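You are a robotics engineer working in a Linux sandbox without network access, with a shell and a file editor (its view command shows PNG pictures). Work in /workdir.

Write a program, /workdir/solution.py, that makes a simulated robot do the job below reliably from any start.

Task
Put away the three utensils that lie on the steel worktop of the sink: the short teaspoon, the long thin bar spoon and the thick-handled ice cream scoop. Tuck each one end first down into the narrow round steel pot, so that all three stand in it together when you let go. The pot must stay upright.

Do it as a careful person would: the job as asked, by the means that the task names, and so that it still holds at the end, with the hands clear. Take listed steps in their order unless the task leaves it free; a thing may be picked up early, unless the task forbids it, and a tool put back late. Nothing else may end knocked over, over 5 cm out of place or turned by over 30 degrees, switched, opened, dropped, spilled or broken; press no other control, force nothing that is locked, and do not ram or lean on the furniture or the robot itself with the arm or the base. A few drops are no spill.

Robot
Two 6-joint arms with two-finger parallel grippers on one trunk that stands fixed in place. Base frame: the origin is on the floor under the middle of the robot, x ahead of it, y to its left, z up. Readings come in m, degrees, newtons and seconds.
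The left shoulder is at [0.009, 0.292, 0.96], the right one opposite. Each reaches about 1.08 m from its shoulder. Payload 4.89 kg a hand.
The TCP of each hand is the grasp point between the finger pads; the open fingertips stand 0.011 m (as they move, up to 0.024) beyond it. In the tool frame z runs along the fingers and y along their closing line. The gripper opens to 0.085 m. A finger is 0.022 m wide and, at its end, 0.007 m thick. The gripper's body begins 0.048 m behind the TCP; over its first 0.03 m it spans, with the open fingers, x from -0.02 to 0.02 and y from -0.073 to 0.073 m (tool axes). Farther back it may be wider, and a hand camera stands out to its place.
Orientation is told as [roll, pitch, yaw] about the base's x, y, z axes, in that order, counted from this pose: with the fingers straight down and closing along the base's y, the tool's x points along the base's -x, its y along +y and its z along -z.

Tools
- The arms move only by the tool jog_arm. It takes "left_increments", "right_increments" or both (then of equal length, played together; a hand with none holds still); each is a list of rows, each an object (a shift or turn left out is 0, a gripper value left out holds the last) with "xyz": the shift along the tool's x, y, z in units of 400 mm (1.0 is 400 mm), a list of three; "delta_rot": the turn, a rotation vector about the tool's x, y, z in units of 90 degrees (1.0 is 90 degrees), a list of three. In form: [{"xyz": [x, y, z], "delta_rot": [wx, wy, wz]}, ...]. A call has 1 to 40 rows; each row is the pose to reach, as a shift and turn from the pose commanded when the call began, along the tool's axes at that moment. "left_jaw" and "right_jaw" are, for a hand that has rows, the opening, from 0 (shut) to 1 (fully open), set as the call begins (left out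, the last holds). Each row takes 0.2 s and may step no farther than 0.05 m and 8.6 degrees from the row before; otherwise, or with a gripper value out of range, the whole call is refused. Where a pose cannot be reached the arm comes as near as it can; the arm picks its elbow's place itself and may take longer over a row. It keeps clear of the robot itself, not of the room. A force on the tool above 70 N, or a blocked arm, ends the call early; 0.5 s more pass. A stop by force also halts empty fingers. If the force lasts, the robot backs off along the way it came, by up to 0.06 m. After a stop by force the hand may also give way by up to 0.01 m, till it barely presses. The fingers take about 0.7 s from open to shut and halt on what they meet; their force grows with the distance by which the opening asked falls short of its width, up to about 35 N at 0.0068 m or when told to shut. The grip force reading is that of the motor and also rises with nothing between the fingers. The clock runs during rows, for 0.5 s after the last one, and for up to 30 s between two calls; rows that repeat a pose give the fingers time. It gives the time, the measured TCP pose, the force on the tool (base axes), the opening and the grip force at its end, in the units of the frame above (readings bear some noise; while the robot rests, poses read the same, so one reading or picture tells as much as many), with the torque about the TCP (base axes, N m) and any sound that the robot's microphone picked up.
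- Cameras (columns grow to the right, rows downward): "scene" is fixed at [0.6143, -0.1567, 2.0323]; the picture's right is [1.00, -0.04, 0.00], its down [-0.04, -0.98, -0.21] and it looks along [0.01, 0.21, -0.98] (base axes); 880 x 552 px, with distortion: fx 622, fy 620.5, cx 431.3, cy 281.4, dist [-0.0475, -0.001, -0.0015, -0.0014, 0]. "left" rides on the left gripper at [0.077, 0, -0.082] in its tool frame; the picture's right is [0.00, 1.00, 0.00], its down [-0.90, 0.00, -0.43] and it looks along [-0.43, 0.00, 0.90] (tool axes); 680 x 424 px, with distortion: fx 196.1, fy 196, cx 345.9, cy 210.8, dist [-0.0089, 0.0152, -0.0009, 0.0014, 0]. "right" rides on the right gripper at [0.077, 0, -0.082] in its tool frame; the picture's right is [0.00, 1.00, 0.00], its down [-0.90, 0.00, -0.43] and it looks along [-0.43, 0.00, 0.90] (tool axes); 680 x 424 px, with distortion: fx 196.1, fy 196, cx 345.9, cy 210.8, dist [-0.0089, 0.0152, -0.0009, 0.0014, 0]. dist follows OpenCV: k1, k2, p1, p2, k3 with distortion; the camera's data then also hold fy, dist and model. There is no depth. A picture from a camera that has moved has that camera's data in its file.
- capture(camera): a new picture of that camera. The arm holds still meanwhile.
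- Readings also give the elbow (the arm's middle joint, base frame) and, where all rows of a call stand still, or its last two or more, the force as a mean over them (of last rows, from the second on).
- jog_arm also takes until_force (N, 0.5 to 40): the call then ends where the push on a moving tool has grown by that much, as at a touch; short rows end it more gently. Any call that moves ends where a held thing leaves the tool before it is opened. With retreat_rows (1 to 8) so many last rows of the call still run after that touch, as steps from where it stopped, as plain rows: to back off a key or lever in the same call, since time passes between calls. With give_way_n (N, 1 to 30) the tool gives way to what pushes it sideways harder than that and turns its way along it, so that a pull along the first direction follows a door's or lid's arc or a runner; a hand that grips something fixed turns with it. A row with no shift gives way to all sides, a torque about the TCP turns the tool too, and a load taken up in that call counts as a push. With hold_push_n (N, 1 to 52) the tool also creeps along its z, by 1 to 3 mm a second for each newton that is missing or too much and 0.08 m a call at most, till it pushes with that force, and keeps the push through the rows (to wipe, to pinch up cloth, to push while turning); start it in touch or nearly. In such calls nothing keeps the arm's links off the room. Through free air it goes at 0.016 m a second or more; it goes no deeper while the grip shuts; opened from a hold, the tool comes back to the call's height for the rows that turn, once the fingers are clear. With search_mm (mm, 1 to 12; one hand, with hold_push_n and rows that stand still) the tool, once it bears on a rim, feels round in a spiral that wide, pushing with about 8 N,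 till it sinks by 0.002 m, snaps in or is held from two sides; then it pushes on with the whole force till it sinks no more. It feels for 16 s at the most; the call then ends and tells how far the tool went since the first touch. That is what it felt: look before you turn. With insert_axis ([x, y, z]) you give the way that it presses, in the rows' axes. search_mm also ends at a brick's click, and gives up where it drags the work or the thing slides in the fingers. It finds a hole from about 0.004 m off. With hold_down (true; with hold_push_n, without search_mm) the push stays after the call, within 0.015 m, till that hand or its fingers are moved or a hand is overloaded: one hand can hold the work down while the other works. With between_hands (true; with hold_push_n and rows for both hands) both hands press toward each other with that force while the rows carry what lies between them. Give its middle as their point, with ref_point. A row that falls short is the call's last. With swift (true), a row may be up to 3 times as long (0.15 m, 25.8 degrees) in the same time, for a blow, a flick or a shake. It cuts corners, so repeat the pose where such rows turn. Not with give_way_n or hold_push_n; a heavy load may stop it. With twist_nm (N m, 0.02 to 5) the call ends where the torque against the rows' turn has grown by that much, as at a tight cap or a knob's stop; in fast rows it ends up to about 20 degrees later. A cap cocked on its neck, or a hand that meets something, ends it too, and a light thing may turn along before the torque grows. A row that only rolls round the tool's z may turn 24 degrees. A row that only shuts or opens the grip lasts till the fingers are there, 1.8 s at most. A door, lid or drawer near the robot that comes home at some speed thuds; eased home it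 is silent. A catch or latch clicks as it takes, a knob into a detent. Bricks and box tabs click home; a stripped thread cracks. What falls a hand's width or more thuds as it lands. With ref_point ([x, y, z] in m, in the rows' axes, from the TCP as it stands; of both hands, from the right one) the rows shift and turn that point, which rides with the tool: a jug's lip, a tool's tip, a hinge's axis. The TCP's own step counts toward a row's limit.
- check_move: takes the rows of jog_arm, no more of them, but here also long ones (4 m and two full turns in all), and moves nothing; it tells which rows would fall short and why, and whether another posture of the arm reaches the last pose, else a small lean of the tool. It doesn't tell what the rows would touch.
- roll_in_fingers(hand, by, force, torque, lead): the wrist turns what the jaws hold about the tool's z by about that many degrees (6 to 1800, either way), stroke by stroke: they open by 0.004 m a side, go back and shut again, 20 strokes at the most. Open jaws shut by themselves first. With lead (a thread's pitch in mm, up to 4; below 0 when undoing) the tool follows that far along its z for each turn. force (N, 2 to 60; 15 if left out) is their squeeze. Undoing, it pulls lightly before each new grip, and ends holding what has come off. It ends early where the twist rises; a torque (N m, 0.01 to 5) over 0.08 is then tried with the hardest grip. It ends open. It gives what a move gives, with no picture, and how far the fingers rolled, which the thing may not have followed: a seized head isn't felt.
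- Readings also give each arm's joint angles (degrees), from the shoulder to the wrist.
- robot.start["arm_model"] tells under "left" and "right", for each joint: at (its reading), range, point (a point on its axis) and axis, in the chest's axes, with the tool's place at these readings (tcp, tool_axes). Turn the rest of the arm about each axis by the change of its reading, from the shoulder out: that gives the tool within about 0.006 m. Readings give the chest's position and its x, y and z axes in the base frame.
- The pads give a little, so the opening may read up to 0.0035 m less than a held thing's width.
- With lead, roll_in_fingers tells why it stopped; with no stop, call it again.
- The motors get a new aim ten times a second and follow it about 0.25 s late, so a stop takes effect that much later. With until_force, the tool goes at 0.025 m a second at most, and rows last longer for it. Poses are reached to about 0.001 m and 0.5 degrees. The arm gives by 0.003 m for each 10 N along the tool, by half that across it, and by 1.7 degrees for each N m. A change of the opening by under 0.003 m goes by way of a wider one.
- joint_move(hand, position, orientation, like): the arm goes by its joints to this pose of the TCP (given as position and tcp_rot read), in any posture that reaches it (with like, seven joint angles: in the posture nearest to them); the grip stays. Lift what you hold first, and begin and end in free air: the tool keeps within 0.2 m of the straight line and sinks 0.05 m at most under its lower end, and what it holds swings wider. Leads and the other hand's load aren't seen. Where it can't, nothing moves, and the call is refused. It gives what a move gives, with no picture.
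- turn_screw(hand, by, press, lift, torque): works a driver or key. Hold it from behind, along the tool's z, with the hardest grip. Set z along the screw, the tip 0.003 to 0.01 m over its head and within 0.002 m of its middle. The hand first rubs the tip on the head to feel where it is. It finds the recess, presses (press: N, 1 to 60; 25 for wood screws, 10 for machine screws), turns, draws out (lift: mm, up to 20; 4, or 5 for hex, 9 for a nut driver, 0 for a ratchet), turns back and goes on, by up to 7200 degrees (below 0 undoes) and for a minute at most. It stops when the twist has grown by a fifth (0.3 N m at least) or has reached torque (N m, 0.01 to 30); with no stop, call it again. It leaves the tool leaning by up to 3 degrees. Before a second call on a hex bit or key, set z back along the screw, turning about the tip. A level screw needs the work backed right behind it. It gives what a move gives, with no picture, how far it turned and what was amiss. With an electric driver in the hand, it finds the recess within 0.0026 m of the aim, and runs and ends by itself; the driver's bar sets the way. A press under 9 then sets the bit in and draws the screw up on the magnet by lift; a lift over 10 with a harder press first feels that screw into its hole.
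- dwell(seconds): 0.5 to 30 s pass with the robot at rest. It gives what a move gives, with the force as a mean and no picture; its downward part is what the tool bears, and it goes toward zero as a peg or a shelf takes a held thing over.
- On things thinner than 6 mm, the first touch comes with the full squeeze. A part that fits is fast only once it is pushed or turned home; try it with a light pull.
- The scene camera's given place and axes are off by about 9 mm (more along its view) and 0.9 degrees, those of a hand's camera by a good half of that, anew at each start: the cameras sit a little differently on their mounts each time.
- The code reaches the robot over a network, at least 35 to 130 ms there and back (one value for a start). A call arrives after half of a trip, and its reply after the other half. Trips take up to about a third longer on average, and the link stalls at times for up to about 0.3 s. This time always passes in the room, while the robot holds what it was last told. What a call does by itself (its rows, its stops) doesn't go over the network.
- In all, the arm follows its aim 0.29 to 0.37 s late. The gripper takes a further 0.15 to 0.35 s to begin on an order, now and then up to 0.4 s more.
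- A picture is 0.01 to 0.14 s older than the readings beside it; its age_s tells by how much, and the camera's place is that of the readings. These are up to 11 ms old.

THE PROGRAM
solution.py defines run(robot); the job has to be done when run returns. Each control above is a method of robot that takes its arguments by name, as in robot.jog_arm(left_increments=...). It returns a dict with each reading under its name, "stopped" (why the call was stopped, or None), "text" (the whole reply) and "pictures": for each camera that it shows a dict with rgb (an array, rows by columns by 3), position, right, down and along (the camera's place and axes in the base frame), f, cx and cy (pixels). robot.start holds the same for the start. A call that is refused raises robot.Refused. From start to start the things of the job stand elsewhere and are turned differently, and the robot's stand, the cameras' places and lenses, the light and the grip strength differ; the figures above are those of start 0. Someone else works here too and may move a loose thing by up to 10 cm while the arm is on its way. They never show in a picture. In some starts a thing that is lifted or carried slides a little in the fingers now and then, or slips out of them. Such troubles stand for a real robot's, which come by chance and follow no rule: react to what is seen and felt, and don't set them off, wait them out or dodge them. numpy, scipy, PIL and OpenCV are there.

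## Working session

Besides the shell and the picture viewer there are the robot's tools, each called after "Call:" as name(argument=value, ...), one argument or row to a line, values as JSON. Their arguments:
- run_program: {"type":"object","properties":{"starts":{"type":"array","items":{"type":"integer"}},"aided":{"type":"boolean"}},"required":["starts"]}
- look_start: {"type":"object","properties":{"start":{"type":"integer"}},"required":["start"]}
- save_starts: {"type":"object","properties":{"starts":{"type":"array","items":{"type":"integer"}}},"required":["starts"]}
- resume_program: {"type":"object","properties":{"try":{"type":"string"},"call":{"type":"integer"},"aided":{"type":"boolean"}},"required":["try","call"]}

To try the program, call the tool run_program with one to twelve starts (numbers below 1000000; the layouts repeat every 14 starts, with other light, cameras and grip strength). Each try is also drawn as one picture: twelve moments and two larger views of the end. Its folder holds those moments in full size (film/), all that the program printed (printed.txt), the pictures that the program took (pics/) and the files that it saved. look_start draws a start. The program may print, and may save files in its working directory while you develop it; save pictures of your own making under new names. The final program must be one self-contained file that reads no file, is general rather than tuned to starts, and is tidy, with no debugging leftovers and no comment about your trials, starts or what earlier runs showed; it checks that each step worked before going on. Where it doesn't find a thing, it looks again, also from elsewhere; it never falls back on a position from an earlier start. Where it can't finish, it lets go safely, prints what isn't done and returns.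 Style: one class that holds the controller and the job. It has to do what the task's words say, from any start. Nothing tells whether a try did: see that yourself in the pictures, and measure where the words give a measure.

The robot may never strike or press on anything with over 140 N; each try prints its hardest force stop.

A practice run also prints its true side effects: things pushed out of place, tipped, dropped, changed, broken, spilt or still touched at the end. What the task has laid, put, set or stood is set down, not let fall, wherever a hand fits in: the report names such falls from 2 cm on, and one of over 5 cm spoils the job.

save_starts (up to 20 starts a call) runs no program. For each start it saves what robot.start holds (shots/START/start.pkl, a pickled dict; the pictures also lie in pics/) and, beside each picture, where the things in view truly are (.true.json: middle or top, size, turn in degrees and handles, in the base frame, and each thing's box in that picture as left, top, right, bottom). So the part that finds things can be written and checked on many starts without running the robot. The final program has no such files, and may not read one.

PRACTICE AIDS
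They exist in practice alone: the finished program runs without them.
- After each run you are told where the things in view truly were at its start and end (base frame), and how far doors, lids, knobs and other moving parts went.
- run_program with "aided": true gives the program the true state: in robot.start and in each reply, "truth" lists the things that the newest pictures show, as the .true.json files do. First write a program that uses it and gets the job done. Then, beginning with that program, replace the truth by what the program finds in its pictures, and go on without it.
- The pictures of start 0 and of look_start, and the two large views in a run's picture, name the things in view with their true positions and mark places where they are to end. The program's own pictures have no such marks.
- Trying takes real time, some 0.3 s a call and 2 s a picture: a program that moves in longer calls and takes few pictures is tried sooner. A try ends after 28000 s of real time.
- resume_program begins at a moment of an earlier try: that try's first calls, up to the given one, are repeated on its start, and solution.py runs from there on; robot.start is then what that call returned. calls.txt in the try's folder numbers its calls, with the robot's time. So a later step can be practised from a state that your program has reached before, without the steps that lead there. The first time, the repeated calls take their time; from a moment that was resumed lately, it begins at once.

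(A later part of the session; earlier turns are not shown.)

```bash
cd /workdir; cat dev/p4_job.py
```

```text
# ---------------------------------------------------------------- the job

SURE, LIKELY, FAINT = 0.6, 0.45, 0.36  # scores of a fit
CLOSE, NEAR, ROUGH = 0.005, 0.015, 0.035  # how far off a place may be; the scene camera gives a rough one
SWAY = 0.12  # how far a load may have swung unseen in the fingers, in radians
STEPS = 24  # the most steps spent on one utensil in one pass


class Job:
    """Controls the robot and does the job.

    A step that does not work raises RuntimeError, or LookupError where a thing is nowhere to be seen.
    Each thing is known as an item whose state is missing, lying, held or standing; its pose is
    given in the base frame, but in the tool frame while held and from the pot's foot while standing.
    """

    def __init__(self, robot):
        self.robot, self.now = robot, robot.start
        self.arms = {hand: read_arm(robot.start, hand) for hand in HANDS}
        self.mounts = {hand: camera_mount(make_view(robot.start["pictures"][hand]), self.tool(hand)) for hand in HANDS}
        self.items = [Record(shape=thing, state="missing", pose=None, error=np.inf, shown=False,
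                             failed_places=[], failed_holds=[]) for thing in (POT, *UTENSILS)]
        self.pot, *self.utensils = self.items
        self.load = None
        self.pot_views, self.pot_checked = [], False  # since the pot was last touched
        self.snags = []  # places in the pot where the load's foot has caught
        self.supported = []  # places where things have been seen on the worktop
        self.spots = grid(np.arange(0.6, 1.25, 0.01), np.arange(-0.6, 0.8, 0.01), [WORKTOP])[None]
        self.orange = np.zeros(self.spots.shape[:2])
        self.rng = np.random.default_rng(0)

    # ------------------------------------------------------------ what is known

    def tool(self, hand):
        turn = Rotation.from_euler("xyz", self.now[f"{hand}_tcp_rot"], degrees=True).as_matrix()
        return pose(self.now[f"{hand}_position"], turn @ FINGERS_DOWN)

    def gap(self, hand):
        return float(np.clip(self.now[f"{hand}_finger_gap"], 0, FULL_GAP))

    def body(self, hand):
        return arm_balls(self.arms[hand], self.tool(hand), self.gap(hand))

    def free_hands(self):
        return [OTHER[self.load.hand]] if self.load else HANDS

    def where(self, item):
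        if item.state == "held":
            return self.tool(item.hand) @ item.pose
        return self.pot.pose @ item.pose if item.state == "standing" else item.pose

    def foot(self, item):
        return carry(self.where(item), item.shape.ends)[0]

    def contents(self):
        return [item for item in self.utensils if item.state == "standing"]

    def load_balls(self, hand, sway):
        if hand in self.free_hands():
            return None
        centres = carry(self.load.pose, self.load.shape.balls)
        return centres, self.load.shape.radii + sway * np.linalg.norm(centres, axis=1)

    def room(self, hand=None, without=None):
        """What a hand has to keep clear of, or either hand with the other one out of the way.

        What is only roughly known is taken larger.
        """
        room = Record(posts=[TAP_ZONE], pot=None, balls=[self.body(OTHER[hand])] if hand else [])
        if self.orange.max() > 1:
            room.posts.append((self.spots[0, self.orange.argmax()], BOTTLE_RADIUS, WORKTOP + BOTTLE_HEIGHT))
        for item in self.items:
            if item.pose is None or item is without or (item is self.load and hand == item.hand):
                continue
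            error = max(item.error, self.pot.error) if item.state == "standing" else item.error
            doubt = np.clip(error - CLOSE, 0, ROUGH)
            if item is not self.pot:
                room.balls.append((carry(self.where(item), item.shape.balls), item.shape.radii + doubt))
                continue
            room.pot = place(item.pose)
            if doubt:
                room.posts.append((room.pot, POT_RADIUS + doubt, WORKTOP + POT_HEIGHT))
        return room

    def pot_touched(self):
        self.pot_views, self.pot_checked, self.pot.error = [], False, max(self.pot.error, 2 * CLOSE)

    # ------------------------------------------------------------ moving

    def send(self, hand, poses, gap=None, touch=None):
        """Runs a hand through the poses. With touch, it stops at that force and tells if it did."""
        poses = np.concatenate([poses, poses[-1:]])
        while len(poses):
            count = min(40, np.searchsorted(stride(poses, 1.0), 22))
            steps, goal, poses = np.linalg.inv(self.tool(hand)) @ poses[:count], poses[count - 1], poses[count:]
            turns = Rotation.from_matrix(steps[:, :3, :3]).as_rotvec() / (90 * DEG)
            order = {f"{hand}_increments": [{"xyz": shift.tolist(), "delta_rot": turn.tolist()}
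                                            for shift, turn in zip(place(steps) / 0.4, turns)]}
            if gap is not None:
                order[f"{hand}_jaw"] = min(1.0, gap / FULL_GAP)
            if touch:
                order["until_force"] = touch
            self.now = self.robot.jog_arm(**order)
            stopped = self.now["stopped"] or ""
            if self.load and (self.gap(self.load.hand) < 0.4 * self.load.width or "left the tool" in stopped):
                self.lose_load()
            if touch and "as much as was asked" in stopped:
                return True
            if stopped or np.linalg.norm(place(self.tool(hand)) - place(goal)) > 0.012:
                raise RuntimeError(f"the {hand} hand did not get there: {stopped or 'it fell short'}")
        return False

    def shift(self, hand, goal, step=0.015, **options):
        return self.send(hand, rows_along(straight(self.tool(hand), goal), step), **options)

    def set_fingers(self, hand, gap):
        self.now = self.robot.jog_arm(**{f"{hand}_increments": [{}], f"{hand}_jaw": min(1.0, gap / FULL_GAP)})

    def route(self, hand, goal, gap=None, sway=SWAY):
        return plan_route(self.arms[hand], self.tool(hand), goal, gap or self.gap(hand), self.room(hand),
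                          self.load_balls(hand, sway))

    def follow(self, hand, legs, gap=None):
        if not legs:
            raise RuntimeError(f"no free way for the {hand} hand")
        step = 0.038 if hand in self.free_hands() else 0.028
        self.send(hand, np.concatenate([rows_along(leg, step) for leg in legs]), gap)

    def travel(self, hand, goal, gap=None, sway=SWAY):
        self.follow(hand, self.route(hand, goal, gap, sway), gap)

    def is_parked(self, hand):
        return np.linalg.norm(place(self.tool(hand)) - place(parked(self.arms[hand]))) < 0.02

    def park(self, hand):
        if hand in self.free_hands() and not self.is_parked(hand):
            self.travel(hand, parked(self.arms[hand]))

    # ------------------------------------------------------------ seeing

    def view(self, camera, picture=None):
        view = make_view(picture or self.robot.capture(camera=camera)["pictures"][camera])
        view.error = ROUGH if camera == "scene" else 0
        for hand in HANDS:
            if hand == camera:
                view.pose = self.tool(hand) @ self.mounts[hand]
                cover_fingers(view, self.tool(hand), self.gap(hand))
            else:
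                cover(view, *self.body(hand))
        self.orange += orange_votes(view, self.spots)
        return view

    def apart(self, view, item):
        """The view with the other things covered, so that they are not taken for this one."""
        view = Record(**{**vars(view), "clear": view.clear.copy()})
        for other in self.items:
            if other is item or other.state == "missing" or not (other.shown or other.error < NEAR):
                continue
            if other is self.pot and item.state in ("held", "standing"):
                cover(view, place(other.pose) + POT_RADIUS * heading(np.linspace(0, 7, 99)) + POT_HEIGHT * EZ, 0.001)
            elif not (item is self.pot and other.state == "lying"):
                cover(view, carry(self.where(other), other.shape.balls), other.shape.radii)
        return view

    def aligned(self, view):
        """A view of the pot, shifted so that it shows the pot just where that is known to be."""
        pot = place(self.pot.pose)
        return Record(**{**vars(view), "pose": pose(pot - view.pot_shown) @ view.pose, "pot": pot})

    def note(self, view, item, fits, anywhere):
        """Takes the best fit of a thing on the worktop, if it is closer than what is known or shows it elsewhere."""
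        best, item.shown = 0, False
        for found in fits:
            sight = place(view.pose) - place(found.pose)
            error = view.error or 0.012 * (sight @ sight) / sight[2]
            ends = carry(found.pose, item.shape.ends)
            agrees = item.state == "lying" and (flat_distance(ends, carry(item.pose, item.shape.ends)).max()
                                                < 1.5 * (error + item.error))
            score = found.score - 0.06 * sum(flat_distance(ends, failed).max() < NEAR for failed in item.failed_places)
            needed = FAINT if agrees and item.error < NEAR else LIKELY if agrees or anywhere else np.inf
            if score > needed and score + 0.15 * agrees > best:
                best, item.shown = score + 0.15 * agrees, True
                taken = found.pose, agrees, error if agrees or score > SURE else max(error, 1.5 * NEAR)
        if not item.shown:
            return
        T, agrees, error = taken
        if item is self.pot:
            view.pot_shown = place(T)
            if not agrees:
                self.pot_touched()
        if not agrees or error < 1.3 * item.error:
            item.state, item.pose, item.error = "lying", T, error

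    def track(self, view, item, spot=None):
        """Looks for a thing on the worktop where it was last seen and, if need be, round about there or spot."""
        clear, fits, anywhere = self.apart(view, item), [], spot is not None or item is self.pot
        if item.state == "lying" and match(clear, item.shape, item.pose[None])[1][0] @ item.shape.weights > 0.45 and (
                view.error or np.linalg.norm(place(item.pose) - place(view.pose)) < 0.55):
            fits.append(fit_lying(clear, item.shape, item.pose))
        if (fits or spot is not None) and (item.error > NEAR or anywhere and not (fits and fits[0].score > SURE)):
            fits += search(clear, item.shape, place(item.pose) if spot is None else spot, (0.14, 0.14))
        self.note(view, item, fits, anywhere)

    def observe(self, hand, sought=None, spot=None):
        """Takes a picture with a hand's camera and brings up to date all that it shows."""
        view = self.view(hand)
        for item in self.items:
            if item is sought or item.state == "lying":
                self.track(view, item, spot if item is sought else None)
        if sought is self.pot and self.pot.shown and not self.pot_checked:
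            self.pot_views.append(view)
            for item in self.contents():
                self.track_standing(item)
        return view

    def track_standing(self, item):
        views = [self.apart(self.aligned(view), item) for view in self.pot_views]
        found = fit_standing(views, item.shape, place(self.pot.pose))
        item.shown = found.score > FAINT
        if item.shown:
            item.pose, item.error = np.linalg.inv(self.pot.pose) @ found.pose, 0

    def track_load(self):
        """Sees from the side where the pot is, and from both hands how the load sits in the fingers."""
        item, tool = self.load, self.tool(self.load.hand)
        side, item.shown = self.observe(OTHER[item.hand], self.pot, place(self.pot.pose)), False
        if self.pot.shown:
            views = [self.apart(view, item) for view in (self.aligned(side), self.view(item.hand))]
            found = fit_held(views, item.shape, tool @ item.taken, tool, item.width)
            item.shown = found.scores[0] > 0.25
            if item.shown:
                item.pose = np.linalg.inv(tool) @ found.pose

    def go_to_see(self, target, earlier, tools=None):
        """Brings a free hand to where it has a good view of target, away from earlier camera places.

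        Given the tool poses of the load's way into the pot, it watches that from the side and leaves it free.
        Returns the hand, or None if neither can go.
        """
        choices = []
        for hand in self.free_hands():
            arm, room = self.arms[hand], self.room(hand if self.load else None)
            T = viewpoints(arm, target)
            eyes = place(T @ pose(HAND_CAMERA))
            sight, distance = unit(target - eyes), np.linalg.norm(target - eyes, axis=1)
            in_the_way = distances(target + np.linspace(0.25, 0.9, 8)[:, None, None] * (eyes - target), room).min(0)
            cost = (8 * distance + lack(in_the_way, 0.025, 0.02) + 0.4 * joint_travel(arm, self.tool(hand), T)
                    + (not self.is_parked(OTHER[hand])) + 0.3 * self.rng.random(len(T)))
            if tools is None:
                cost += lack(-sight[:, 2], 0.9, 0.15)
            else:
                swing = unit(np.cross(tools[0, :3, 1], EZ))
                cost += ((sight[:, 2] + 0.7) / 0.12) ** 2 + ((np.abs(sight @ swing) - 0.25) / 0.2) ** 2 + 6 * distance
                room.balls += [arm_balls(self.arms[OTHER[hand]], tool, self.load.shape.release) for tool in tools[[0, -1]]]
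            for before in earlier:
                cost += lack(np.linalg.norm(eyes - before, axis=1), 0.15, 0.07)
            free, slack = free_space(arm, T, FULL_GAP, room)
            cost += lack(free, 0.055, 0.02) + np.where((free < 0.02) | (slack < 3 * DEG), np.inf, 0)
            choices += [(cost[i], hand, T[i], eyes[i]) for i in np.argsort(cost)[:5] if cost[i] < np.inf]
        for _, hand, T, eye in sorted(choices, key=lambda choice: choice[0]):
            self.park(OTHER[hand])
            if legs := self.route(hand, T, FULL_GAP):
                earlier.append(eye)
                self.follow(hand, legs, FULL_GAP)
                return hand
        return None

    def look_at(self, item, spot, earlier):
        if hand := self.go_to_see(spot + (POT_HEIGHT if item is self.pot else 0.01) * EZ, earlier):
            self.observe(hand, item, spot)

    def candidates(self, view, item):
        """Where on the whole worktop the view suggests that a thing is, the likeliest first."""
        return search(self.apart(view, item), item.shape, WORK_CENTRE, WORK_REACH, 10)

    def places_to_search(self, item):
        if item.pose is not None:
            yield place(item.pose) * [1, 1, 0] + WORKTOP * EZ
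        for hand in HANDS:
            self.park(hand)
        tried = []
        for found in self.candidates(self.view("scene"), item):
            if len(tried) < 3 and all(flat_distance(place(found.pose), spot) > 0.05 for spot in tried):
                tried.append(place(found.pose))
                yield tried[-1]
< truncated lines 286-318 >
...      if all(item.shown and len(self.pot_views) > 1 for item in self.contents()):
                break
            self.look_at(self.pot, place(self.pot.pose), earlier)
        for item in self.contents():
            if not item.shown:
                presumed, item.pose, item.state = item.pose, self.where(item), "missing"
                try:
                    self.find(item, NEAR)
                except LookupError:
                    item.state, item.pose, item.error, item.shown = "standing", presumed, 0, False
        self.pot_checked = True

    # ------------------------------------------------------------ picking up and laying down

    def holds_that_fit(self, item):
        """The hands and holds with which a utensil could go into the pot, and a cost of each."""
        room, costs, fitting = self.room(without=item), {}, []
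        for hand, hold in itertools.product(HANDS, holds_for_pot(item.shape)):
            if (hand, hold.kind) not in costs:
                costs[hand, hold.kind] = plan_insertion(self.arms[hand], item.shape, hold.tool, hold.width, room).cost
            fitting.append((costs[hand, hold.kind] + hold.cost, hand, hold))
        return [choice for choice in fitting if choice[0] < np.inf]

    def hold_costs(self, item, choices, poses):
        """The cost of picking a utensil up by each of the choices from each of the poses."""
        room = self.room(without=item)
        return np.array([cost + item.failed_holds.count((hand, hold.kind))
                         + grasp_cost(self.arms[hand], poses @ hold.tool, hold.width, room) for cost, hand, hold in choices])

    def resting_places(self, item):
        """Free poses for a utensil within the part of the worktop that is known to bear things, and a cost of each."""
        low, high = (limit(self.supported + [place(self.pot.pose)], 0) for limit in (np.min, np.max))
        poses = lying(*self.rng.uniform([low[0], low[1], 0], [high[0] + 0.1, high[1], 2 * np.pi], (2500, 3)).T)
        balls = carry(poses, item.shape.balls)
        free = clearance(balls, item.shape.radii, self.room(without=item), False)
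        inside = np.min([balls[..., 0] - low[0] - 0.03, balls[..., 1] - low[1], high[1] - balls[..., 1]], (0, 2))
        cost = lack(free, 0.06, 0.02) + lack(inside, 0.04, 0.025) + 5 * flat_distance(place(poses), place(self.where(item)))
        best = [i for i in np.argsort(cost)[:500] if free[i] > 0.01]
        return poses[best], cost[best]

    def fetch(self, item):
        """Picks a utensil up for the pot or, if it lies badly for that, moves it to where it lies well."""
        self.find(item, NEAR)
        choices = self.holds_that_fit(item)
        if not choices:
            self.pot_touched()
            raise RuntimeError(f"no way into the pot for the {item.shape.name}")
        direct, detour = self.hold_costs(item, choices, item.pose[None])[:, 0], 6
        if direct.min() > min(choice[0] for choice in choices) + detour:
            poses, onward = self.resting_places(item)
            onward += self.hold_costs(item, choices, poses).min(0)
            others = [(hold.cost, hand, hold) for hand in HANDS for hold in holds_for_shifting(item.shape)]
            here = self.hold_costs(item, others, item.pose[None])[:, 0]
            best = np.argsort(here)[:12]
            totals = here[best] + (self.hold_costs(item, [others[i] for i in best], poses) + onward).min(1)
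            if totals.min() + detour < direct.min():
                self.pick_up(item, *others[best[totals.argmin()]][1:])
                self.lay_down(poses, onward)
                return
        if direct.min() == np.inf:
            item.error = ROUGH
            raise RuntimeError(f"the {item.shape.name} cannot be got at")
        self.pick_up(item, *choices[direct.argmin()][1:])

    def pick_up(self, item, hand, hold):
        item.failed_holds.append((hand, hold.kind))
        self.park(OTHER[hand])
        opening = hold.width + PLAY
        self.travel(hand, item.pose @ hold.tool @ pose(-0.07 * EZ), opening + 0.02)
        for back in (0.07, 0.03):
            before = item.pose
            self.observe(hand, item, place(item.pose))
            grasp = item.pose @ hold.tool
            if not item.shown:
                item.state, item.error = "missing", np.inf
                raise RuntimeError(f"the {item.shape.name} is not where it was")
            if (flat_distance(place(grasp), place(before @ hold.tool)) > back / 3 or item.error > NEAR
                    or grasp_cost(self.arms[hand], grasp, hold.width, self.room(hand, item)) == np.inf):
                raise RuntimeError(f"the {item.shape.name} lies otherwise than planned for")
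            if back > 0.03:
                self.shift(hand, grasp @ pose(-0.03 * EZ), gap=opening)
        if not (self.reach_worktop(hand, grasp, opening) and self.close_on(item, hand, hold)):
            self.set_fingers(hand, opening)
            self.shift(hand, grasp @ pose(-0.06 * EZ))
            item.failed_places.append(carry(item.pose, item.shape.ends))
            item.state, item.error = "missing", np.inf
            raise RuntimeError(f"the fingers did not get the {item.shape.name}")
        item.failed_holds.pop()
        self.shift(hand, pose(0.04 * EZ) @ self.tool(hand), 0.01)

    def reach_worktop(self, hand, grasp, opening):
        """Feels for the worktop with the open fingers and stops just off it; tells if nothing was in the way."""
        depth = (lowest_corner(grasp, opening) - WORKTOP + 0.002) / -grasp[2, 2]
        if (self.shift(hand, grasp @ pose(-0.012 * EZ), 0.005, touch=3)
                or self.shift(hand, grasp @ pose(depth * EZ), 0.002, touch=3)):
            height = lowest_corner(self.tool(hand), opening) - WORKTOP
            if height > 0.004:
                return False
            grasp = pose(height * EZ) @ grasp
        for _ in range(3):
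            self.shift(hand, grasp, 0.003)
            if abs(self.tool(hand)[2, 3] - grasp[2, 3]) < 0.0005:
                break
        return True

    def close_on(self, item, hand, hold):
        """Shuts the fingers and makes the utensil the load, if they hold it at the place that was meant."""
        self.set_fingers(hand, 0)
        if abs(self.gap(hand) - hold.width) > 0.0015 + 0.15 * hold.width:
            return False
        self.observe(hand, item, place(item.pose))
        tool = self.tool(hand)
        meant = laid_flat(tool @ np.linalg.inv(hold.tool))
        offset = place(np.linalg.inv(meant) @ item.pose)
        if np.linalg.norm(offset) > 0.02 and item.error < NEAR:
            return False
        item.pose = item.taken = np.linalg.inv(tool) @ meant @ pose(np.clip(offset[0], -0.02, 0.02) * EX)
        item.state, item.error, item.hand, item.width, item.balks = "held", 0, hand, self.gap(hand), 0
        self.load = item
        return True

    def unload(self, in_pot):
        """Notes that the load is out of the hand, in the pot or on the worktop, and returns it."""
        item, self.load, self.snags = self.load, None, []
        T, height = self.where(item), self.foot(item)[2] - WORKTOP - POT_FLOOR - item.shape.radii[0]
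        item.error, item.shown = ROUGH, False
        if in_pot:
            item.state, item.pose = "standing", np.linalg.inv(self.pot.pose) @ pose(-height * EZ) @ T
            self.pot_touched()
        else:
            item.state, item.pose = "lying", laid_flat(T)
        return item

    def lose_load(self):
        foot = self.foot(self.load)
        if max(foot[2], self.tool(self.load.hand)[2, 3]) > WORKTOP + POT_HEIGHT:
            self.pot_touched()
        item = self.unload(flat_distance(foot, place(self.pot.pose)) < POT_RADIUS + 0.01 and foot[2] > WORKTOP + 0.003
                           and self.where(self.load)[2, 0] > 0.7)
        if item.state == "lying":
            item.state, item.error = "missing", np.inf
        self.set_fingers(item.hand, item.width + PLAY)
        raise RuntimeError(f"the {item.shape.name} slipped out")

    def lay_down(self, poses, costs):
        """Lays the load on the worktop at the best of these poses."""
        item, hand = self.load, self.load.hand
        self.park(OTHER[hand])
        arm, tools = self.arms[hand], poses @ np.linalg.inv(item.taken)
        costs = costs + grasp_cost(arm, tools, item.width, self.room(hand)) + 0.3 * joint_travel(arm, self.tool(hand), tools)
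        for goal in tools[np.argsort(costs)[:min(8, np.isfinite(costs).sum())]]:
            if legs := self.route(hand, pose(0.045 * EZ) @ goal):
                break
        else:
            raise RuntimeError(f"no place to lay the {item.shape.name} down")
        self.follow(hand, legs)
        if not self.shift(hand, pose(0.008 * EZ) @ goal, 0.005, touch=3):
            self.shift(hand, pose(-0.003 * EZ) @ goal, 0.002, touch=3)
        item.pose = item.taken
        self.unload(False).error = 0.01
        self.set_fingers(hand, item.width + PLAY)
        self.shift(hand, self.tool(hand) @ pose(-0.06 * EZ), 0.008)

    # ------------------------------------------------------------ into the pot

    def plan_way_in(self, guess=None):
        """The load's way into the pot, near to guess if that will do, with its tool poses from the floor up."""
        item, room = self.load, self.room(self.load.hand)
        room.balls += [(room.pot + snag[None], np.array([0.004])) for snag in self.snags]
        grasp = np.linalg.inv(item.pose)
        plan = plan_insertion(self.arms[item.hand], item.shape, grasp, item.width, room, guess)
        if plan.cost == np.inf:
            if guess is not None:
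                return self.plan_way_in()
            raise RuntimeError(f"no way into the pot for the {item.shape.name} as it is held")
        way = way_into_pot(item.shape, room.pot, plan.values[None])[:, 0]
        plan.tools, plan.feet = way @ grasp, carry(way, item.shape.ends)[:, 0] - room.pot
        return plan

    def wait_by_pot(self, plan):
        """Brings the load near the top of its way, where it has room even if it has swung in the fingers."""
        hand, across = self.load.hand, np.arange(-0.06, 0.061, 0.02)
        offsets = grid(across, across, (0, 0.025, 0.05, 0.08))
        T = pose(offsets) @ plan.tools[-1]
        free, slack = free_space(self.arms[hand], T, self.load.width, self.room(hand), self.load_balls(hand, SWAY))
        cost = lack(free, 0.02, 0.005) + lack(slack, 5 * DEG, 2 * DEG) + np.linalg.norm(offsets, axis=1) / 0.02
        self.travel(hand, T[cost.argmin()])

    def line_up(self, plan):
        """Brings the load's foot just over the mouth while the free hand watches, and returns the plan from there."""
        item, earlier = self.load, []
        item.shown = False
        for _ in range(7):
            if not item.shown:
                mouth = place(self.pot.pose) + (POT_HEIGHT + 0.025) * EZ
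                if len(earlier) == 3 or not self.go_to_see(mouth, earlier, plan.tools):
                    break
            self.track_load()
            if not self.pot_checked:
                raise RuntimeError("the pot has moved")
            if item.shown:
                miss = self.foot(item) - place(self.pot.pose) - plan.feet[-2]
                if np.linalg.norm(miss) < 0.006:
                    plan.tools = pose(place(self.tool(item.hand)) - miss - place(plan.tools[-2])) @ plan.tools
                    return plan
                plan = self.plan_way_in(plan.values)
                self.travel(item.hand, plan.tools[-2], sway=0)
        self.pot_touched()
        raise RuntimeError(f"the {item.shape.name} was not seen in line with the pot")

    def stand_in_pot(self):
        item, hand = self.load, self.load.hand
        self.track(self.view("scene"), self.pot)
        if not self.pot_checked:
            raise RuntimeError("the pot has moved")
        item.balks += 1
        self.park(OTHER[hand])
        plan = self.plan_way_in()
        self.wait_by_pot(plan)
        plan = self.line_up(plan)
        entry, end = plan.tools[4], plan.tools[0]
        if item.shape.sink == 0:
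            end = pose(-0.004 * EZ) @ end
        self.shift(hand, plan.tools[-2])
        met = (self.shift(hand, entry, 0.004, touch=2.5) or self.shift(hand, straight(end, entry)([0.1])[0], 0.003, touch=2.5)
               or self.shift(hand, end, 0.0015, touch=2.5))
        if met and self.foot(item)[2] - WORKTOP > min(plan.feet[0, 2] + 0.012 * item.balks + 0.005, 0.05):
            self.snags.append(self.foot(item) - place(self.pot.pose) - 0.005 * EZ)
            self.pot_touched()
            if self.tool(hand)[2, 3] < entry[2, 3]:
                self.shift(hand, entry, 0.005)
            self.shift(hand, plan.tools[-1], 0.008)
            raise RuntimeError(f"the {item.shape.name} caught on the way in")
        self.unload(True)
        for gap in np.linspace(item.width, item.shape.release, 7 if item.shape.sink else 2)[1:]:
            self.set_fingers(hand, gap)
        self.shift(hand, self.tool(hand) @ pose(-0.06 * EZ), 0.008)
        self.observe(OTHER[hand], self.pot, place(self.pot.pose))

    # ------------------------------------------------------------ the whole

    def put_away(self, item):
        """Goes on step by step, whatever comes between, until a utensil stands in the pot or cannot be found."""
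        for _ in range(STEPS):
            try:
                if not self.pot_checked:
                    self.check_pot()
                elif item.state == "standing":
                    return
                elif not self.load:
                    self.fetch(item)
                elif self.load is item and item.balks < 3:
                    self.stand_in_pot()
                else:
                    self.lay_down(*self.resting_places(self.load))
            except LookupError as trouble:
                print(trouble)
                return
            except (RuntimeError, self.robot.Refused) as trouble:
                print(trouble)

    def finish(self):
        """Lays down what is still in a hand, takes the hands away and tells what is not done."""
        for _ in range(4):
            try:
                if self.load:
                    self.lay_down(*self.resting_places(self.load))
                for hand in sorted(HANDS, key=lambda _: self.rng.random()):
                    self.park(hand)
                break
            except (RuntimeError, self.robot.Refused) as trouble:
                print(trouble)
        for item in self.utensils:
            if item.state != "standing":
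                print(f"Not done: the {item.shape.name} is not in the pot.")
            elif not (item.shown and self.pot_checked):
                print(f"Not confirmed: the {item.shape.name} was let go in the pot, but could not be seen there.")

    def run(self):
        self.take_stock()
        for item in 2 * self.utensils:
            self.put_away(item)
        self.finish()


def run(robot):
    Job(robot).run()
```

```bash
cd /workdir; sed -n 280,325p dev/p4_job.py; cat dev/tail.py; cat dev/fake.py
```

```text
            self.park(hand)
        tried = []
        for found in self.candidates(self.view("scene"), item):
            if len(tried) < 3 and all(flat_distance(place(found.pose), spot) > 0.05 for spot in tried):
                tried.append(place(found.pose))
                yield tried[-1]
        yield from WORK_CENTRE + grid((-0.1, 0.12), (0, -0.24, 0.24), [0])

    def find(self, item, error):
        """Looks until a thing's place is known to within error."""
        earlier, places = [], self.places_to_search(item)
        for _ in range(14):
            if item.state == "lying" and item.error <= error:
                return
            spot = place(item.pose) if earlier and item.shown else next(places, None)
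            if spot is None:
                break
            self.look_at(item, spot, earlier)
        raise LookupError(f"the {item.shape.name} was not found")

    def take_stock(self):
        """Notes what the first pictures show."""
        pictures = self.robot.start["pictures"]
        for hand in HANDS:
            self.view(hand, pictures[hand])
        view = self.view("scene", pictures["scene"])
        for item in self.items:
            self.note(view, item, self.candidates(view, item), True)
        self.supported = [place(item.pose) for item in self.items if item.shown]

    def check_pot(self):
        """Looks until the pot's place is known closely and what should stand in it has been seen there.

        What does not show there is sought on the worktop; if it is not there either, the others hide it.
        """
        self.find(self.pot, CLOSE)
        earlier = [place(view.pose) for view in self.pot_views]
        for _ in range(4):
            if all(item.shown and len(self.pot_views) > 1 for item in self.contents()):
                break
            self.look_at(self.pot, place(self.pot.pose), earlier)
        for item in self.contents():
            if not item.shown:
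                presumed, item.pose, item.state = item.pose, self.where(item), "missing"
                try:
                    self.find(item, NEAR)


# ================= development tail (not part of the final program)
import pickle, time, traceback
np.set_printoptions(precision=4, suppress=True, linewidth=220)
_S = Record(truth={}, n=0, m=0, job=None, scores=[], log=True)
_H = {'p': .05, 't': .007, 'i': .013, 'b': .0035}

def _truth(r, merge=False):
    t = r.get('truth')
    if t:
        t = t['things'] if isinstance(t, dict) else t
        _S.truth = {**(_S.truth if merge else {}), **{th['name']: th for th in t}}
        if 'steel spoon pot' in _S.truth: _S.truth['pot'] = _S.truth['steel spoon pot']
    return r

class _Robot:
    def __init__(s, r): s.r = r; s.start = r.start; s.Refused = r.Refused; s.calls = 0; s.moved = True; _truth(r.start)
    def jog_arm(s, **k):
        s.calls += 1; s.moved = True
        r = s.r.jog_arm(**k); h = 'left' if 'left_increments' in k else 'right'
        odd = r['stopped'] and 'as much as was asked' not in r['stopped']
        if odd or r.get('sound') or (r['stopped'] and k.get('until_force') != 3):
            print(f"    [{s.calls}] t={r['time']} {h} rows {len(k[h+'_increments'])} pos {r[h+'_position']} F {r[h+'_force']} gap {r[h+'_finger_gap']} :: {(r['stopped'] or '')[:110 if odd else 30]} {r.get('sound') or ''}")
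        return r
    def capture(s, camera):
        s.calls += 1
        r = _truth(s.r.capture(camera=camera), not s.moved); _S.pic = r['pictures'][camera]; _S.cam = camera; s.moved = False
        return r

def _state(job):
    return dict(items={v.shape.name: {a: b for a, b in vars(v).items() if a != 'shape'} for v in job.items}, hand=None,
                load=job.load.shape.name if job.load else None, mounts=dict(job.mounts), checked=job.pot_checked,
                now={k: v for k, v in job.now.items() if k not in ('pictures', 'truth', 'arm_model')})

def _off(k, T, th):
    """error of the centre (mm) and of the axis (deg)"""
    c = carry(T, np.array([[0, 0, _H[k[0]]]]))[0]; s = f"d{np.round((c - th['centre']) * 1000).astype(int).tolist()}".replace(' ', '')
    if k != 'pot' and th.get('handles'):
        a = unit(np.subtract(th['centre'], th['handles'][0])); s += f" a{np.degrees(np.arccos(np.clip(a @ T[:3, 0], -1, 1))):.0f}"
    return s

def _report(job):
    out = []
    for it in job.items:
        k = it.shape.name
        if it.pose is None or not it.shown: continue
        T = job.where(it); s = f"{k[0]}:{it.state[0]}"
        if _S.truth.get(k): s += ' ' + _off(k, T, _S.truth[k])
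        if it.state == 'lying': s += f" e{it.error * 1000:.0f}"
        if it.state == 'standing': s += f" az{np.degrees(azimuth(T[:3, 0])):.0f} el{np.degrees(np.arcsin(T[2, 0])):.0f}"
        out.append(s)
    return ' | '.join(out)

def _wrap(name, before=None, after=None):
    f = getattr(Job, name)
    def g(self, *a, **k):
        if before: before(self, *a, **k)
        r = f(self, *a, **k)
        if after: after(self, r, *a, **k)
        return r
    setattr(Job, name, g)

def _png(im): return cv2.imencode('.png', np.asarray(im))[1]
def _pre_obs(self, *a, **k): _S.before = pickle.dumps(_state(self)); _S.scores = []
def _post_obs(self, r, hand, sought=None, spot=None):
    if _S.log:
        pickle.dump(dict(pic={**_S.pic, 'rgb': _png(_S.pic['rgb'])}, cam=_S.cam, truth=_S.truth, before=pickle.loads(_S.before), after=_state(self),
                         sought=sought.shape.name if sought else None, spot=spot), open(f'obs{_S.n:03d}.pkl', 'wb'))
    print(f"  obs{_S.n:03d} [{self.robot.calls}] t={self.now['time']} {hand} {_report(self)}  {' '.join(_S.scores)}"); _S.n += 1
_wrap('observe', _pre_obs, _post_obs)
_wrap('note', lambda self, v, it, fits, anywhere: fits and _S.scores.append(f"{it.shape.name[0]}{fits[0].score:.2f}" + (f"/{max(f.score for f in fits[1:]):.2f}" if len(fits) > 1 else '')))
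def _logged(name):
    f = globals()[name]
    def g(views, thing, *a):
        r = f(views, thing, *a); th = _S.truth.get(thing.name)
        vs = [{**{k: getattr(v, k) for k in ('pose', 'focal', 'centre', 'dist', 'pot')}, 'rgb': _png(v.rgb), 'clear': _png(v.clear.astype(np.uint8))} for v in views]
        if _S.log: pickle.dump(dict(kind=name, views=vs, name=thing.name, args=a, result=vars(r), truth=_S.truth), open(f'fit{_S.m:03d}.pkl', 'wb'))
        extra = str(np.round(r.values * [1000, 1000, 1000, 57.3, 57.3, 57.3]).astype(int).tolist()) + (' taken ' + _off(thing.name, a[0], th) if th else '') if name == 'fit_held' else ''
        print(f"    fit{_S.m:03d} {name[4:]} {thing.name[:3]} {r.score:.2f} {np.round(r.scores, 2).tolist()} {_off(thing.name, r.pose, th) if th else ''} {extra}"); _S.m += 1
        return r
    globals()[name] = g
_logged('fit_held'); _logged('fit_standing')
_wrap('take_stock', None, lambda self, r: print('ready', _report(self), _S.scores))
_wrap('pick_up', lambda self, it, hand, hold: print('PICK', it.shape.name, hand, hold.kind, f'cost {hold.cost:.1f} t={self.now["time"]}'), lambda self, r, it, *a: print('  width', it.width))
_wrap('lay_down', lambda self, *a: print('LAY DOWN'))
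_wrap('unload', lambda self, s: print('UNLOAD in pot' if s else 'UNLOAD', f'[{self.robot.calls}] foot', np.round((self.foot(self.load) - place(self.pot.pose)) * 1000)))
def _post_plan(self, plan, *a):
    al = (plan.tools[0] @ self.load.pose @ self.load.shape.spine)[:3, 0]; z = plan.tools[0][:3, 2]
    print(f"  plan cost {plan.cost:.1f} lean {np.degrees(np.arccos(al[2])):.0f} dir {np.degrees(azimuth(al)):.0f} tool az {np.degrees(azimuth(z)):.0f} el {np.degrees(np.arcsin(-z[2])):.0f} v {np.round(plan.values[:6] * 1000).astype(int).tolist()} foot z {plan.feet[0, 2]:.3f}")
_wrap('plan_way_in', None, _post_plan)

def run(robot):
    t0 = time.process_time()
    job = Job(_Robot(robot))
    try: job.run()
    except Exception: print(traceback.format_exc())
    print('END t', job.now['time'], 'cpu', round(time.process_time() - t0), {v.shape.name: v.state for v in job.items})
import sys,time,os; sys.path[:0]=['/workdir/dev','/workdir']
os.chdir('/tmp')
import solution as S
from solution import *
from vis0 import load
class Fake:
    class Refused(Exception): pass
    def __init__(s,start):
        s.start,s.t=load(start); s.now={k:v for k,v in s.start.items() if k!='pictures'}
        s.arms={h:read_arm(s.start,h) for h in HANDS}; s.job=None; s.minz=9
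    def jog_arm(s,**k):
        h='left' if 'left_increments' in k else 'right'; rows=k[h+'_increments']; assert 1<=len(rows)<=40
        T0=s.job.tool(h); Ts=np.stack([T0]+[T0@pose(np.array(r.get('xyz',[0,0,0]))*0.4)@turned(np.array(r.get('delta_rot',[0,0,0]))*90*DEG) for r in rows])
        assert np.linalg.norm(np.diff(place(Ts),axis=0),axis=1).max()<0.05
        assert Rotation.from_matrix(np.swapaxes(Ts[:-1,:3,:3],1,2)@Ts[1:,:3,:3]).magnitude().max()<8.6*DEG
        q,sl=joints_for(s.arms[h],Ts); 
        if sl.min()<-5*DEG: print('   !!! slack',sl.min()/DEG)
        n=dict(s.now); n['stopped']=None; n['text']=''; n['time']=round(n['time']+0.2*len(rows)+0.6,1)
        n[h+'_position']=place(Ts[-1]).round(4).tolist(); n[h+'_tcp_rot']=Rotation.from_matrix(Ts[-1,:3,:3]@FINGERS_DOWN).as_euler('xyz',degrees=True).round(1).tolist()
        n[h+'_joint angles']=np.insert(q[-1]/DEG,2,0).tolist()
        if h+'_jaw' in k: n[h+'_finger_gap']=k[h+'_jaw']*0.085 if k[h+'_jaw']>0 else s.width
        s.now=n; return n
    def capture(s,camera): return dict(pictures=s.start['pictures'])
rng=np.random.default_rng(1)
def observe(self,hand,sought=None,spot=None):
    eye=place(self.tool(hand)@pose(HAND_CAMERA))
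    for it in self.items:
        k=it.shape.name
        if it.state in('lying','missing'):
            it.shown=True
            t=fake.t['steel spoon pot' if k=='pot' else k]
            if k not in fake.fixed: it.pose=lying(t['centre'][0],t['centre'][1],0 if k=='pot' else np.radians(t['yaw'])); fake.fixed.add(k)
            it.state='lying'; d=eye-place(it.pose); it.error=min(it.error,0.012*(d@d)/d[2])
    if sought is self.pot:
        d=eye-place(self.pot.pose)-0.1*EZ
        if V: print(f'      look {hand} dist {np.linalg.norm(d):.2f} el {np.degrees(np.arcsin(unit(d)[2])):.0f} az {np.degrees(azimuth(d)):.0f} err {self.pot.error:.4f}')
    if sought is self.pot and not self.pot_checked:
        self.pot_views.append(Record(pose=pose(eye)))
        for it in self.contents():
            if it.error:   # settle
                th=it.shape; T=self.where(it); a=azimuth((T@th.spine)[:3,0])+rng.normal(0,0.2); pot=place(self.pot.pose); rest=[o for o in self.contents() if o is not it]
                foot0=self.foot(it)-pot
                sk,da=grid(np.arange(-80,81,5)*DEG,np.arange(-60,61,5)*DEG).T
                foot=pot-(POT_BORE-th.radii[0])*heading(a+da+sk)+(POT_FLOOR+th.radii[0])*EZ; stem=pot+(POT_BORE-min(th.radii[14],0.008))*heading(a+da)+POT_HEIGHT*EZ
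                P=standing(th,foot,stem-foot,T[:3,2]); room=Record(posts=[],pot=None,balls=[(carry(self.where(o),o.shape.balls),o.shape.radii) for o in rest])
                c=sk**2+da**2+flat_distance(foot-pot,foot0)*30+100*(clearance(carry(P,th.balls),th.radii,room,False)<0)
                it.pose=np.linalg.inv(self.pot.pose)@P[c.argmin()]; it.error=0
            it.shown=True
Job.observe=observe
Job.track=lambda *a:None
def track_load(self): self.observe(OTHER[self.load.hand],self.pot); self.load.shown=True
Job.track_load=track_load
pu=Job.pick_up
def pick_up(self,item,hand,hold): fake.width=hold.width; return pu(self,item,hand,hold)
Job.pick_up=pick_up
fo=Job.follow
def follow(self,hand,legs,gap=None):
    t=self.now['time']
    if legs:
        T=np.concatenate([l(np.linspace(0,1,30)) for l in legs]); f=free_space(self.arms[hand],T,gap or self.gap(hand),self.room(hand),self.load_balls(hand,0))[0]
    fo(self,hand,legs,gap)
    if V: print(f'   travel {hand} legs {len(legs)} {self.now["time"]-t:.1f}s free {f[0]:.3f} {f.min():.3f} {f[-1]:.3f} zmax {T[:,2,3].max():.2f} xmin {T[:,0,3].min():.2f} to',place(T[-1]),'z',T[-1,:3,2].round(2))
Job.follow=follow
S._Robot.jog_arm=lambda s,**k:s.r.jog_arm(**k)
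V=os.environ.get('V'); cv2.setNumThreads(1)
for st in map(int,sys.argv[1:]):
    print('=== start',st); t0=time.process_time()
    fake=Fake(st); fake.fixed=set(); job=Job(S._Robot(fake)); fake.job=job
    job.run(); print('END',job.now['time'],[v.state[0] for v in job.items],'cpu',round(time.process_time()-t0))
```

```bash
cd /workdir; cat dev/ob.py dev/vis0.py dev/lyeval.py; ls runs; ls shots
```

```text
import sys,glob,pickle; sys.path.insert(0,'/workdir/dev')
from sol import *
import sol
np.set_printoptions(precision=2,suppress=True,linewidth=200)
SH={t.name:t for t in (POT,)+UTENSILS}
def folder(run):
    r,_,s=str(run).partition('.')
    return glob.glob(f'/workdir/runs/{int(r):03d}_start{s or "*"}')[0]
def load_obs(run,n,which='before'):
    f=f'{folder(run)}/obs{int(n):03d}.pkl'
    d=pickle.load(open(f,'rb')); d['pic']['rgb']=cv2.imdecode(d['pic']['rgb'],1)
    st=int(f.split('start')[1].split('/')[0]); s0=pickle.load(open('/workdir/shots/0/start.pkl','rb'))
    job=Job.__new__(Job); s=d[which]
    job.now=s['now']; job.arms={h:read_arm(s0,h) for h in HANDS}; job.mounts=s['mounts']; job.hand=s['hand']
    job.items={k:Record(shape=SH[k],**v) for k,v in s['items'].items()}; job.pot=job.items['pot']; job.utensils=[job.items[t.name] for t in UTENSILS]
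    job.load=job.items[s['load']] if s['load'] else None
    job.spots=grid(np.arange(0.6,1.25,0.01),np.arange(-0.6,0.8,0.01),[WORKTOP])[None]; job.orange=np.zeros(job.spots.shape[:2])
    job.robot=Record(capture=lambda camera:dict(pictures={camera:d['pic']}))
    return job,d
def count(run): return len(glob.glob(f'{folder(run)}/obs*.pkl'))
def overlay(im,view,thing,T,k,col):
    for a,b in (project(view,contour(thing,T[None],place(view.pose)))[0]+0.5)*k-0.5:
        m=(a+b)/2
        if np.abs(m).max()<1e4: cv2.circle(im,tuple(np.rint(m*16).astype(int).tolist()),14,col,-1,cv2.LINE_AA,4)
def shot(job,d,k=2,around=None,size=(200,150),gamma=0.7):
    v=job.view(d['cam']); im=cv2.resize((255*(v.rgb[...,::-1]/255)**gamma).astype(np.uint8),None,fx=k,fy=k,interpolation=cv2.INTER_CUBIC)
    for it,col in zip(job.items.values(),((0,255,0),(0,255,255),(0,0,255),(255,0,255))):
        if it.pose is not None: overlay(im,v,it.shape,job.where(it),k,col if it.shown else (255,128,0))
    if around is not None:
        c=project(v,around); x=int(np.clip(c[0]-size[0]/2,0,v.rgb.shape[1]-size[0])); y=int(np.clip(c[1]-size[1]/2,0,v.rgb.shape[0]-size[1]))
        im=im[y*k:(y+size[1])*k,x*k:(x+size[0])*k]
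    return im
def sheet(ims,cols,name='/workdir/m0.png'):
    while len(ims)%cols: ims.append(np.zeros_like(ims[0]))
    cv2.imwrite(name,np.vstack([np.hstack(ims[i:i+cols]) for i in range(0,len(ims),cols)]))
if __name__=='__main__':
    mode=sys.argv[1]; ims=[]
    for a in sys.argv[2:]:
        run,n=a.split(':'); job,d=load_obs(run,n,'after')
        im=shot(job,d,3,place(job.pot.pose)+0.11*EZ,(170,170)) if mode=='pot' else shot(job,d,2,place(job.tool(job.hand))+job.tool(job.hand)[:3,0]*0.03,(240,340)) if mode=='hand' else cv2.resize(shot(job,d,2),None,fx=0.65,fy=0.65,interpolation=cv2.INTER_AREA)
        im=im.copy(); cv2.putText(im,a,(5,20),0,0.7,(255,255,255),2); ims.append(im)
    sheet(ims,min(len(ims),2 if mode=='full' else 4))
import numpy as np, cv2, pickle, json
def project(c,P):
    d=np.asarray(P)-c['position']
    z=np.maximum(d@c['along'],1e-3); x=d@c['right']/z; y=d@c['down']/z
    k1,k2,p1,p2,k3=c['dist']; r2=x*x+y*y; k=1+r2*(k1+r2*(k2+r2*k3))
    return np.stack([c['cx']+c['f']*(x*k+2*p1*x*y+p2*(r2+2*x*x)),c['cy']+c['fy']*(y*k+p1*(r2+2*y*y)+2*p2*x*y)],-1)
def crop(c,centre,yaw,L,W,res,z):
    a=np.array([np.cos(yaw),np.sin(yaw),0]); n=np.array([-a[1],a[0],0])
    s,t=np.meshgrid(np.arange(-L,L,res),-np.arange(-W,W,res))
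    P=np.array([centre[0],centre[1],z])+s[...,None]*a+t[...,None]*n
    uv=project(c,P).astype(np.float32)
    return cv2.remap(c['rgb'],uv[...,0],uv[...,1],cv2.INTER_CUBIC)[...,::-1]
def load(s):
    d=pickle.load(open(f'/workdir/shots/{s}/start.pkl','rb'))
    t={th['name']:th for th in json.load(open(f'/workdir/shots/{s}/pics/000_scene.true.json'))['things']}
    return d,t
if __name__=='__main__':
    rows=[]
    for s in (0,1,2,3,4,6,7,8,9,10,13,15,17,19):
        d,t=load(s); c=d['pictures']['scene']
        rows.append(np.hstack([crop(c,t[n]['centre'],np.radians(t[n]['yaw']),L,0.05 if False else 0.045,0.001*1,z)[:90] for n,L,z in (('teaspoon',.11,.917),('bar spoon',.18,.914),('ice cream scoop',.13,.925),('steel spoon pot',.08,1.01))]))
    cv2.imwrite('m0.png',np.vstack(rows))
# lying fits on logged pictures with truth: score at the true place and best false score nearby
import sys,glob,pickle,multiprocessing as mp
from sol import *
cv2.setNumThreads(1)
SH={t.name:t for t in UTENSILS}; SH['steel spoon pot']=POT
s0=pickle.load(open('/workdir/shots/0/start.pkl','rb')); ARMS={h:read_arm(s0,h) for h in HANDS}
def tool_of(now,h): return pose(now[f'{h}_position'],Rotation.from_euler('xyz',now[f'{h}_tcp_rot'],degrees=True).as_matrix()@FINGERS_DOWN)
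def view_of(d):
    s=d['after']; h=d['cam']; now=s['now']; pic=dict(d['pic']); pic['rgb']=cv2.imdecode(pic['rgb'],1); v=make_view(pic)
    for hh in HANDS:
        tool=tool_of(now,hh); gap=float(np.clip(now[f'{hh}_finger_gap'],0,FULL_GAP))
        if hh==h: v.pose=tool@s['mounts'][h]; cover_fingers(v,tool,gap)
        else:
            _,c,r=posture(ARMS[hh],np.delete(now[f'{hh}_joint angles'],2)*DEG); b=np.vstack(hand_balls(gap)); cover(v,np.vstack([c,carry(tool,b[:,:3])]),np.r_[r,b[:,3]])
    return v
def one(f):
    d=pickle.load(open(f,'rb')); out=[]
    if d['cam']=='scene': return out
    v=view_of(d); tr=d['truth']; P={}
    for k,th in SH.items():
        t=tr.get(k)
        if t and t['centre'][2]<0.965-(k!='steel spoon pot')*0.035 and t['centre'][2]>0.9: P[k]=lying(*t['centre'][:2],0 if th is POT else t['yaw']*DEG)
    for k,T in P.items():
        th=SH[k]; vv=Record(**{**vars(v),'clear':v.clear.copy()})
        for o,To in P.items():
            if o!=k and th is not POT: cover(vv,carry(To,SH[o].balls),SH[o].radii)
        for o,it in d['after']['items'].items():
            if it['state']=='held': cover(vv,carry(tool_of(d['after']['now'],it.get('hand') or d['after']['hand'])@it['pose'],SH[o].balls),SH[o].radii)
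            if it['state']=='standing' and it['shown']: cover(vv,carry(d['after']['items']['pot']['pose']@it['pose'],SH[o].balls),SH[o].radii)
        if d['after']['load']==k: continue
        seen=match(vv,th,T[None])[1][0]@th.weights; dist=np.linalg.norm(place(T)-place(v.pose))
        if seen<0.45 or dist>0.55: continue
        f0=fit_lying(vv,th,T); fs=search(vv,th,place(T),(0.14,0.14))
        err=lambda g: flat_distance(carry(g.pose,th.ends),carry(T,th.ends)).max()
        good=[g for g in fs if err(g)<0.015]; bad=[g for g in fs if flat_distance(place(g.pose),place(T))>0.04]; near=[g for g in fs if err(g)>=0.015 and flat_distance(place(g.pose),place(T))<=0.04]
        out.append(dict(f=f[14:-4],k=k,tilt=tr[k]['tilt'],seen=seen,dist=dist,true=f0.score,err=err(f0),found=max([g.score for g in good],default=0),bad=max([g.score for g in bad],default=0),near=max([g.score for g in near],default=0)))
    return out
if __name__=='__main__':
    files=sorted(sum((glob.glob(f'/workdir/runs/{a}*/obs*.pkl') for a in sys.argv[1:]),[]))
    with mp.Pool(2) as p: R=sum(p.map(one,files),[])
    pickle.dump(R,open('/tmp/ly.pkl','wb'))
    for k in SH:
        r=[x for x in R if x['k']==k]; g=lambda n:np.array([x[n] for x in r])
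        print(k,len(r)); 
        for n in('true','found','bad','near'): print('  ',n,np.percentile(g(n),[0,5,25,50,75,95,100]).round(2))
        print('   err',np.percentile(g('err')*1000,[50,75,95,100]).round(1))
        for x in r:
            if x['true']<0.45 or x['bad']>0.55 or x['found']<x['true']-0.2 or x['near']>x['true']-0.05: print('      ',x['f'],' '.join(f'{n} {x[n]:.2f}' for n in('tilt','seen','dist','true','found','bad','near')),f"err {x['err']*1000:.0f}")
002_start5
003_start5
004_start5
005_start2
006_start0
006_start3
006_start6
006_start8
007_start0
007_start8
008_start0
008_start2
008_start8
009_start0
009_start2
009_start4
009_start7
009_start8
009_start9
0
1
10
11
12
13
14
15
16
17
18
19
2
3
4
5
6
7
8
9
```

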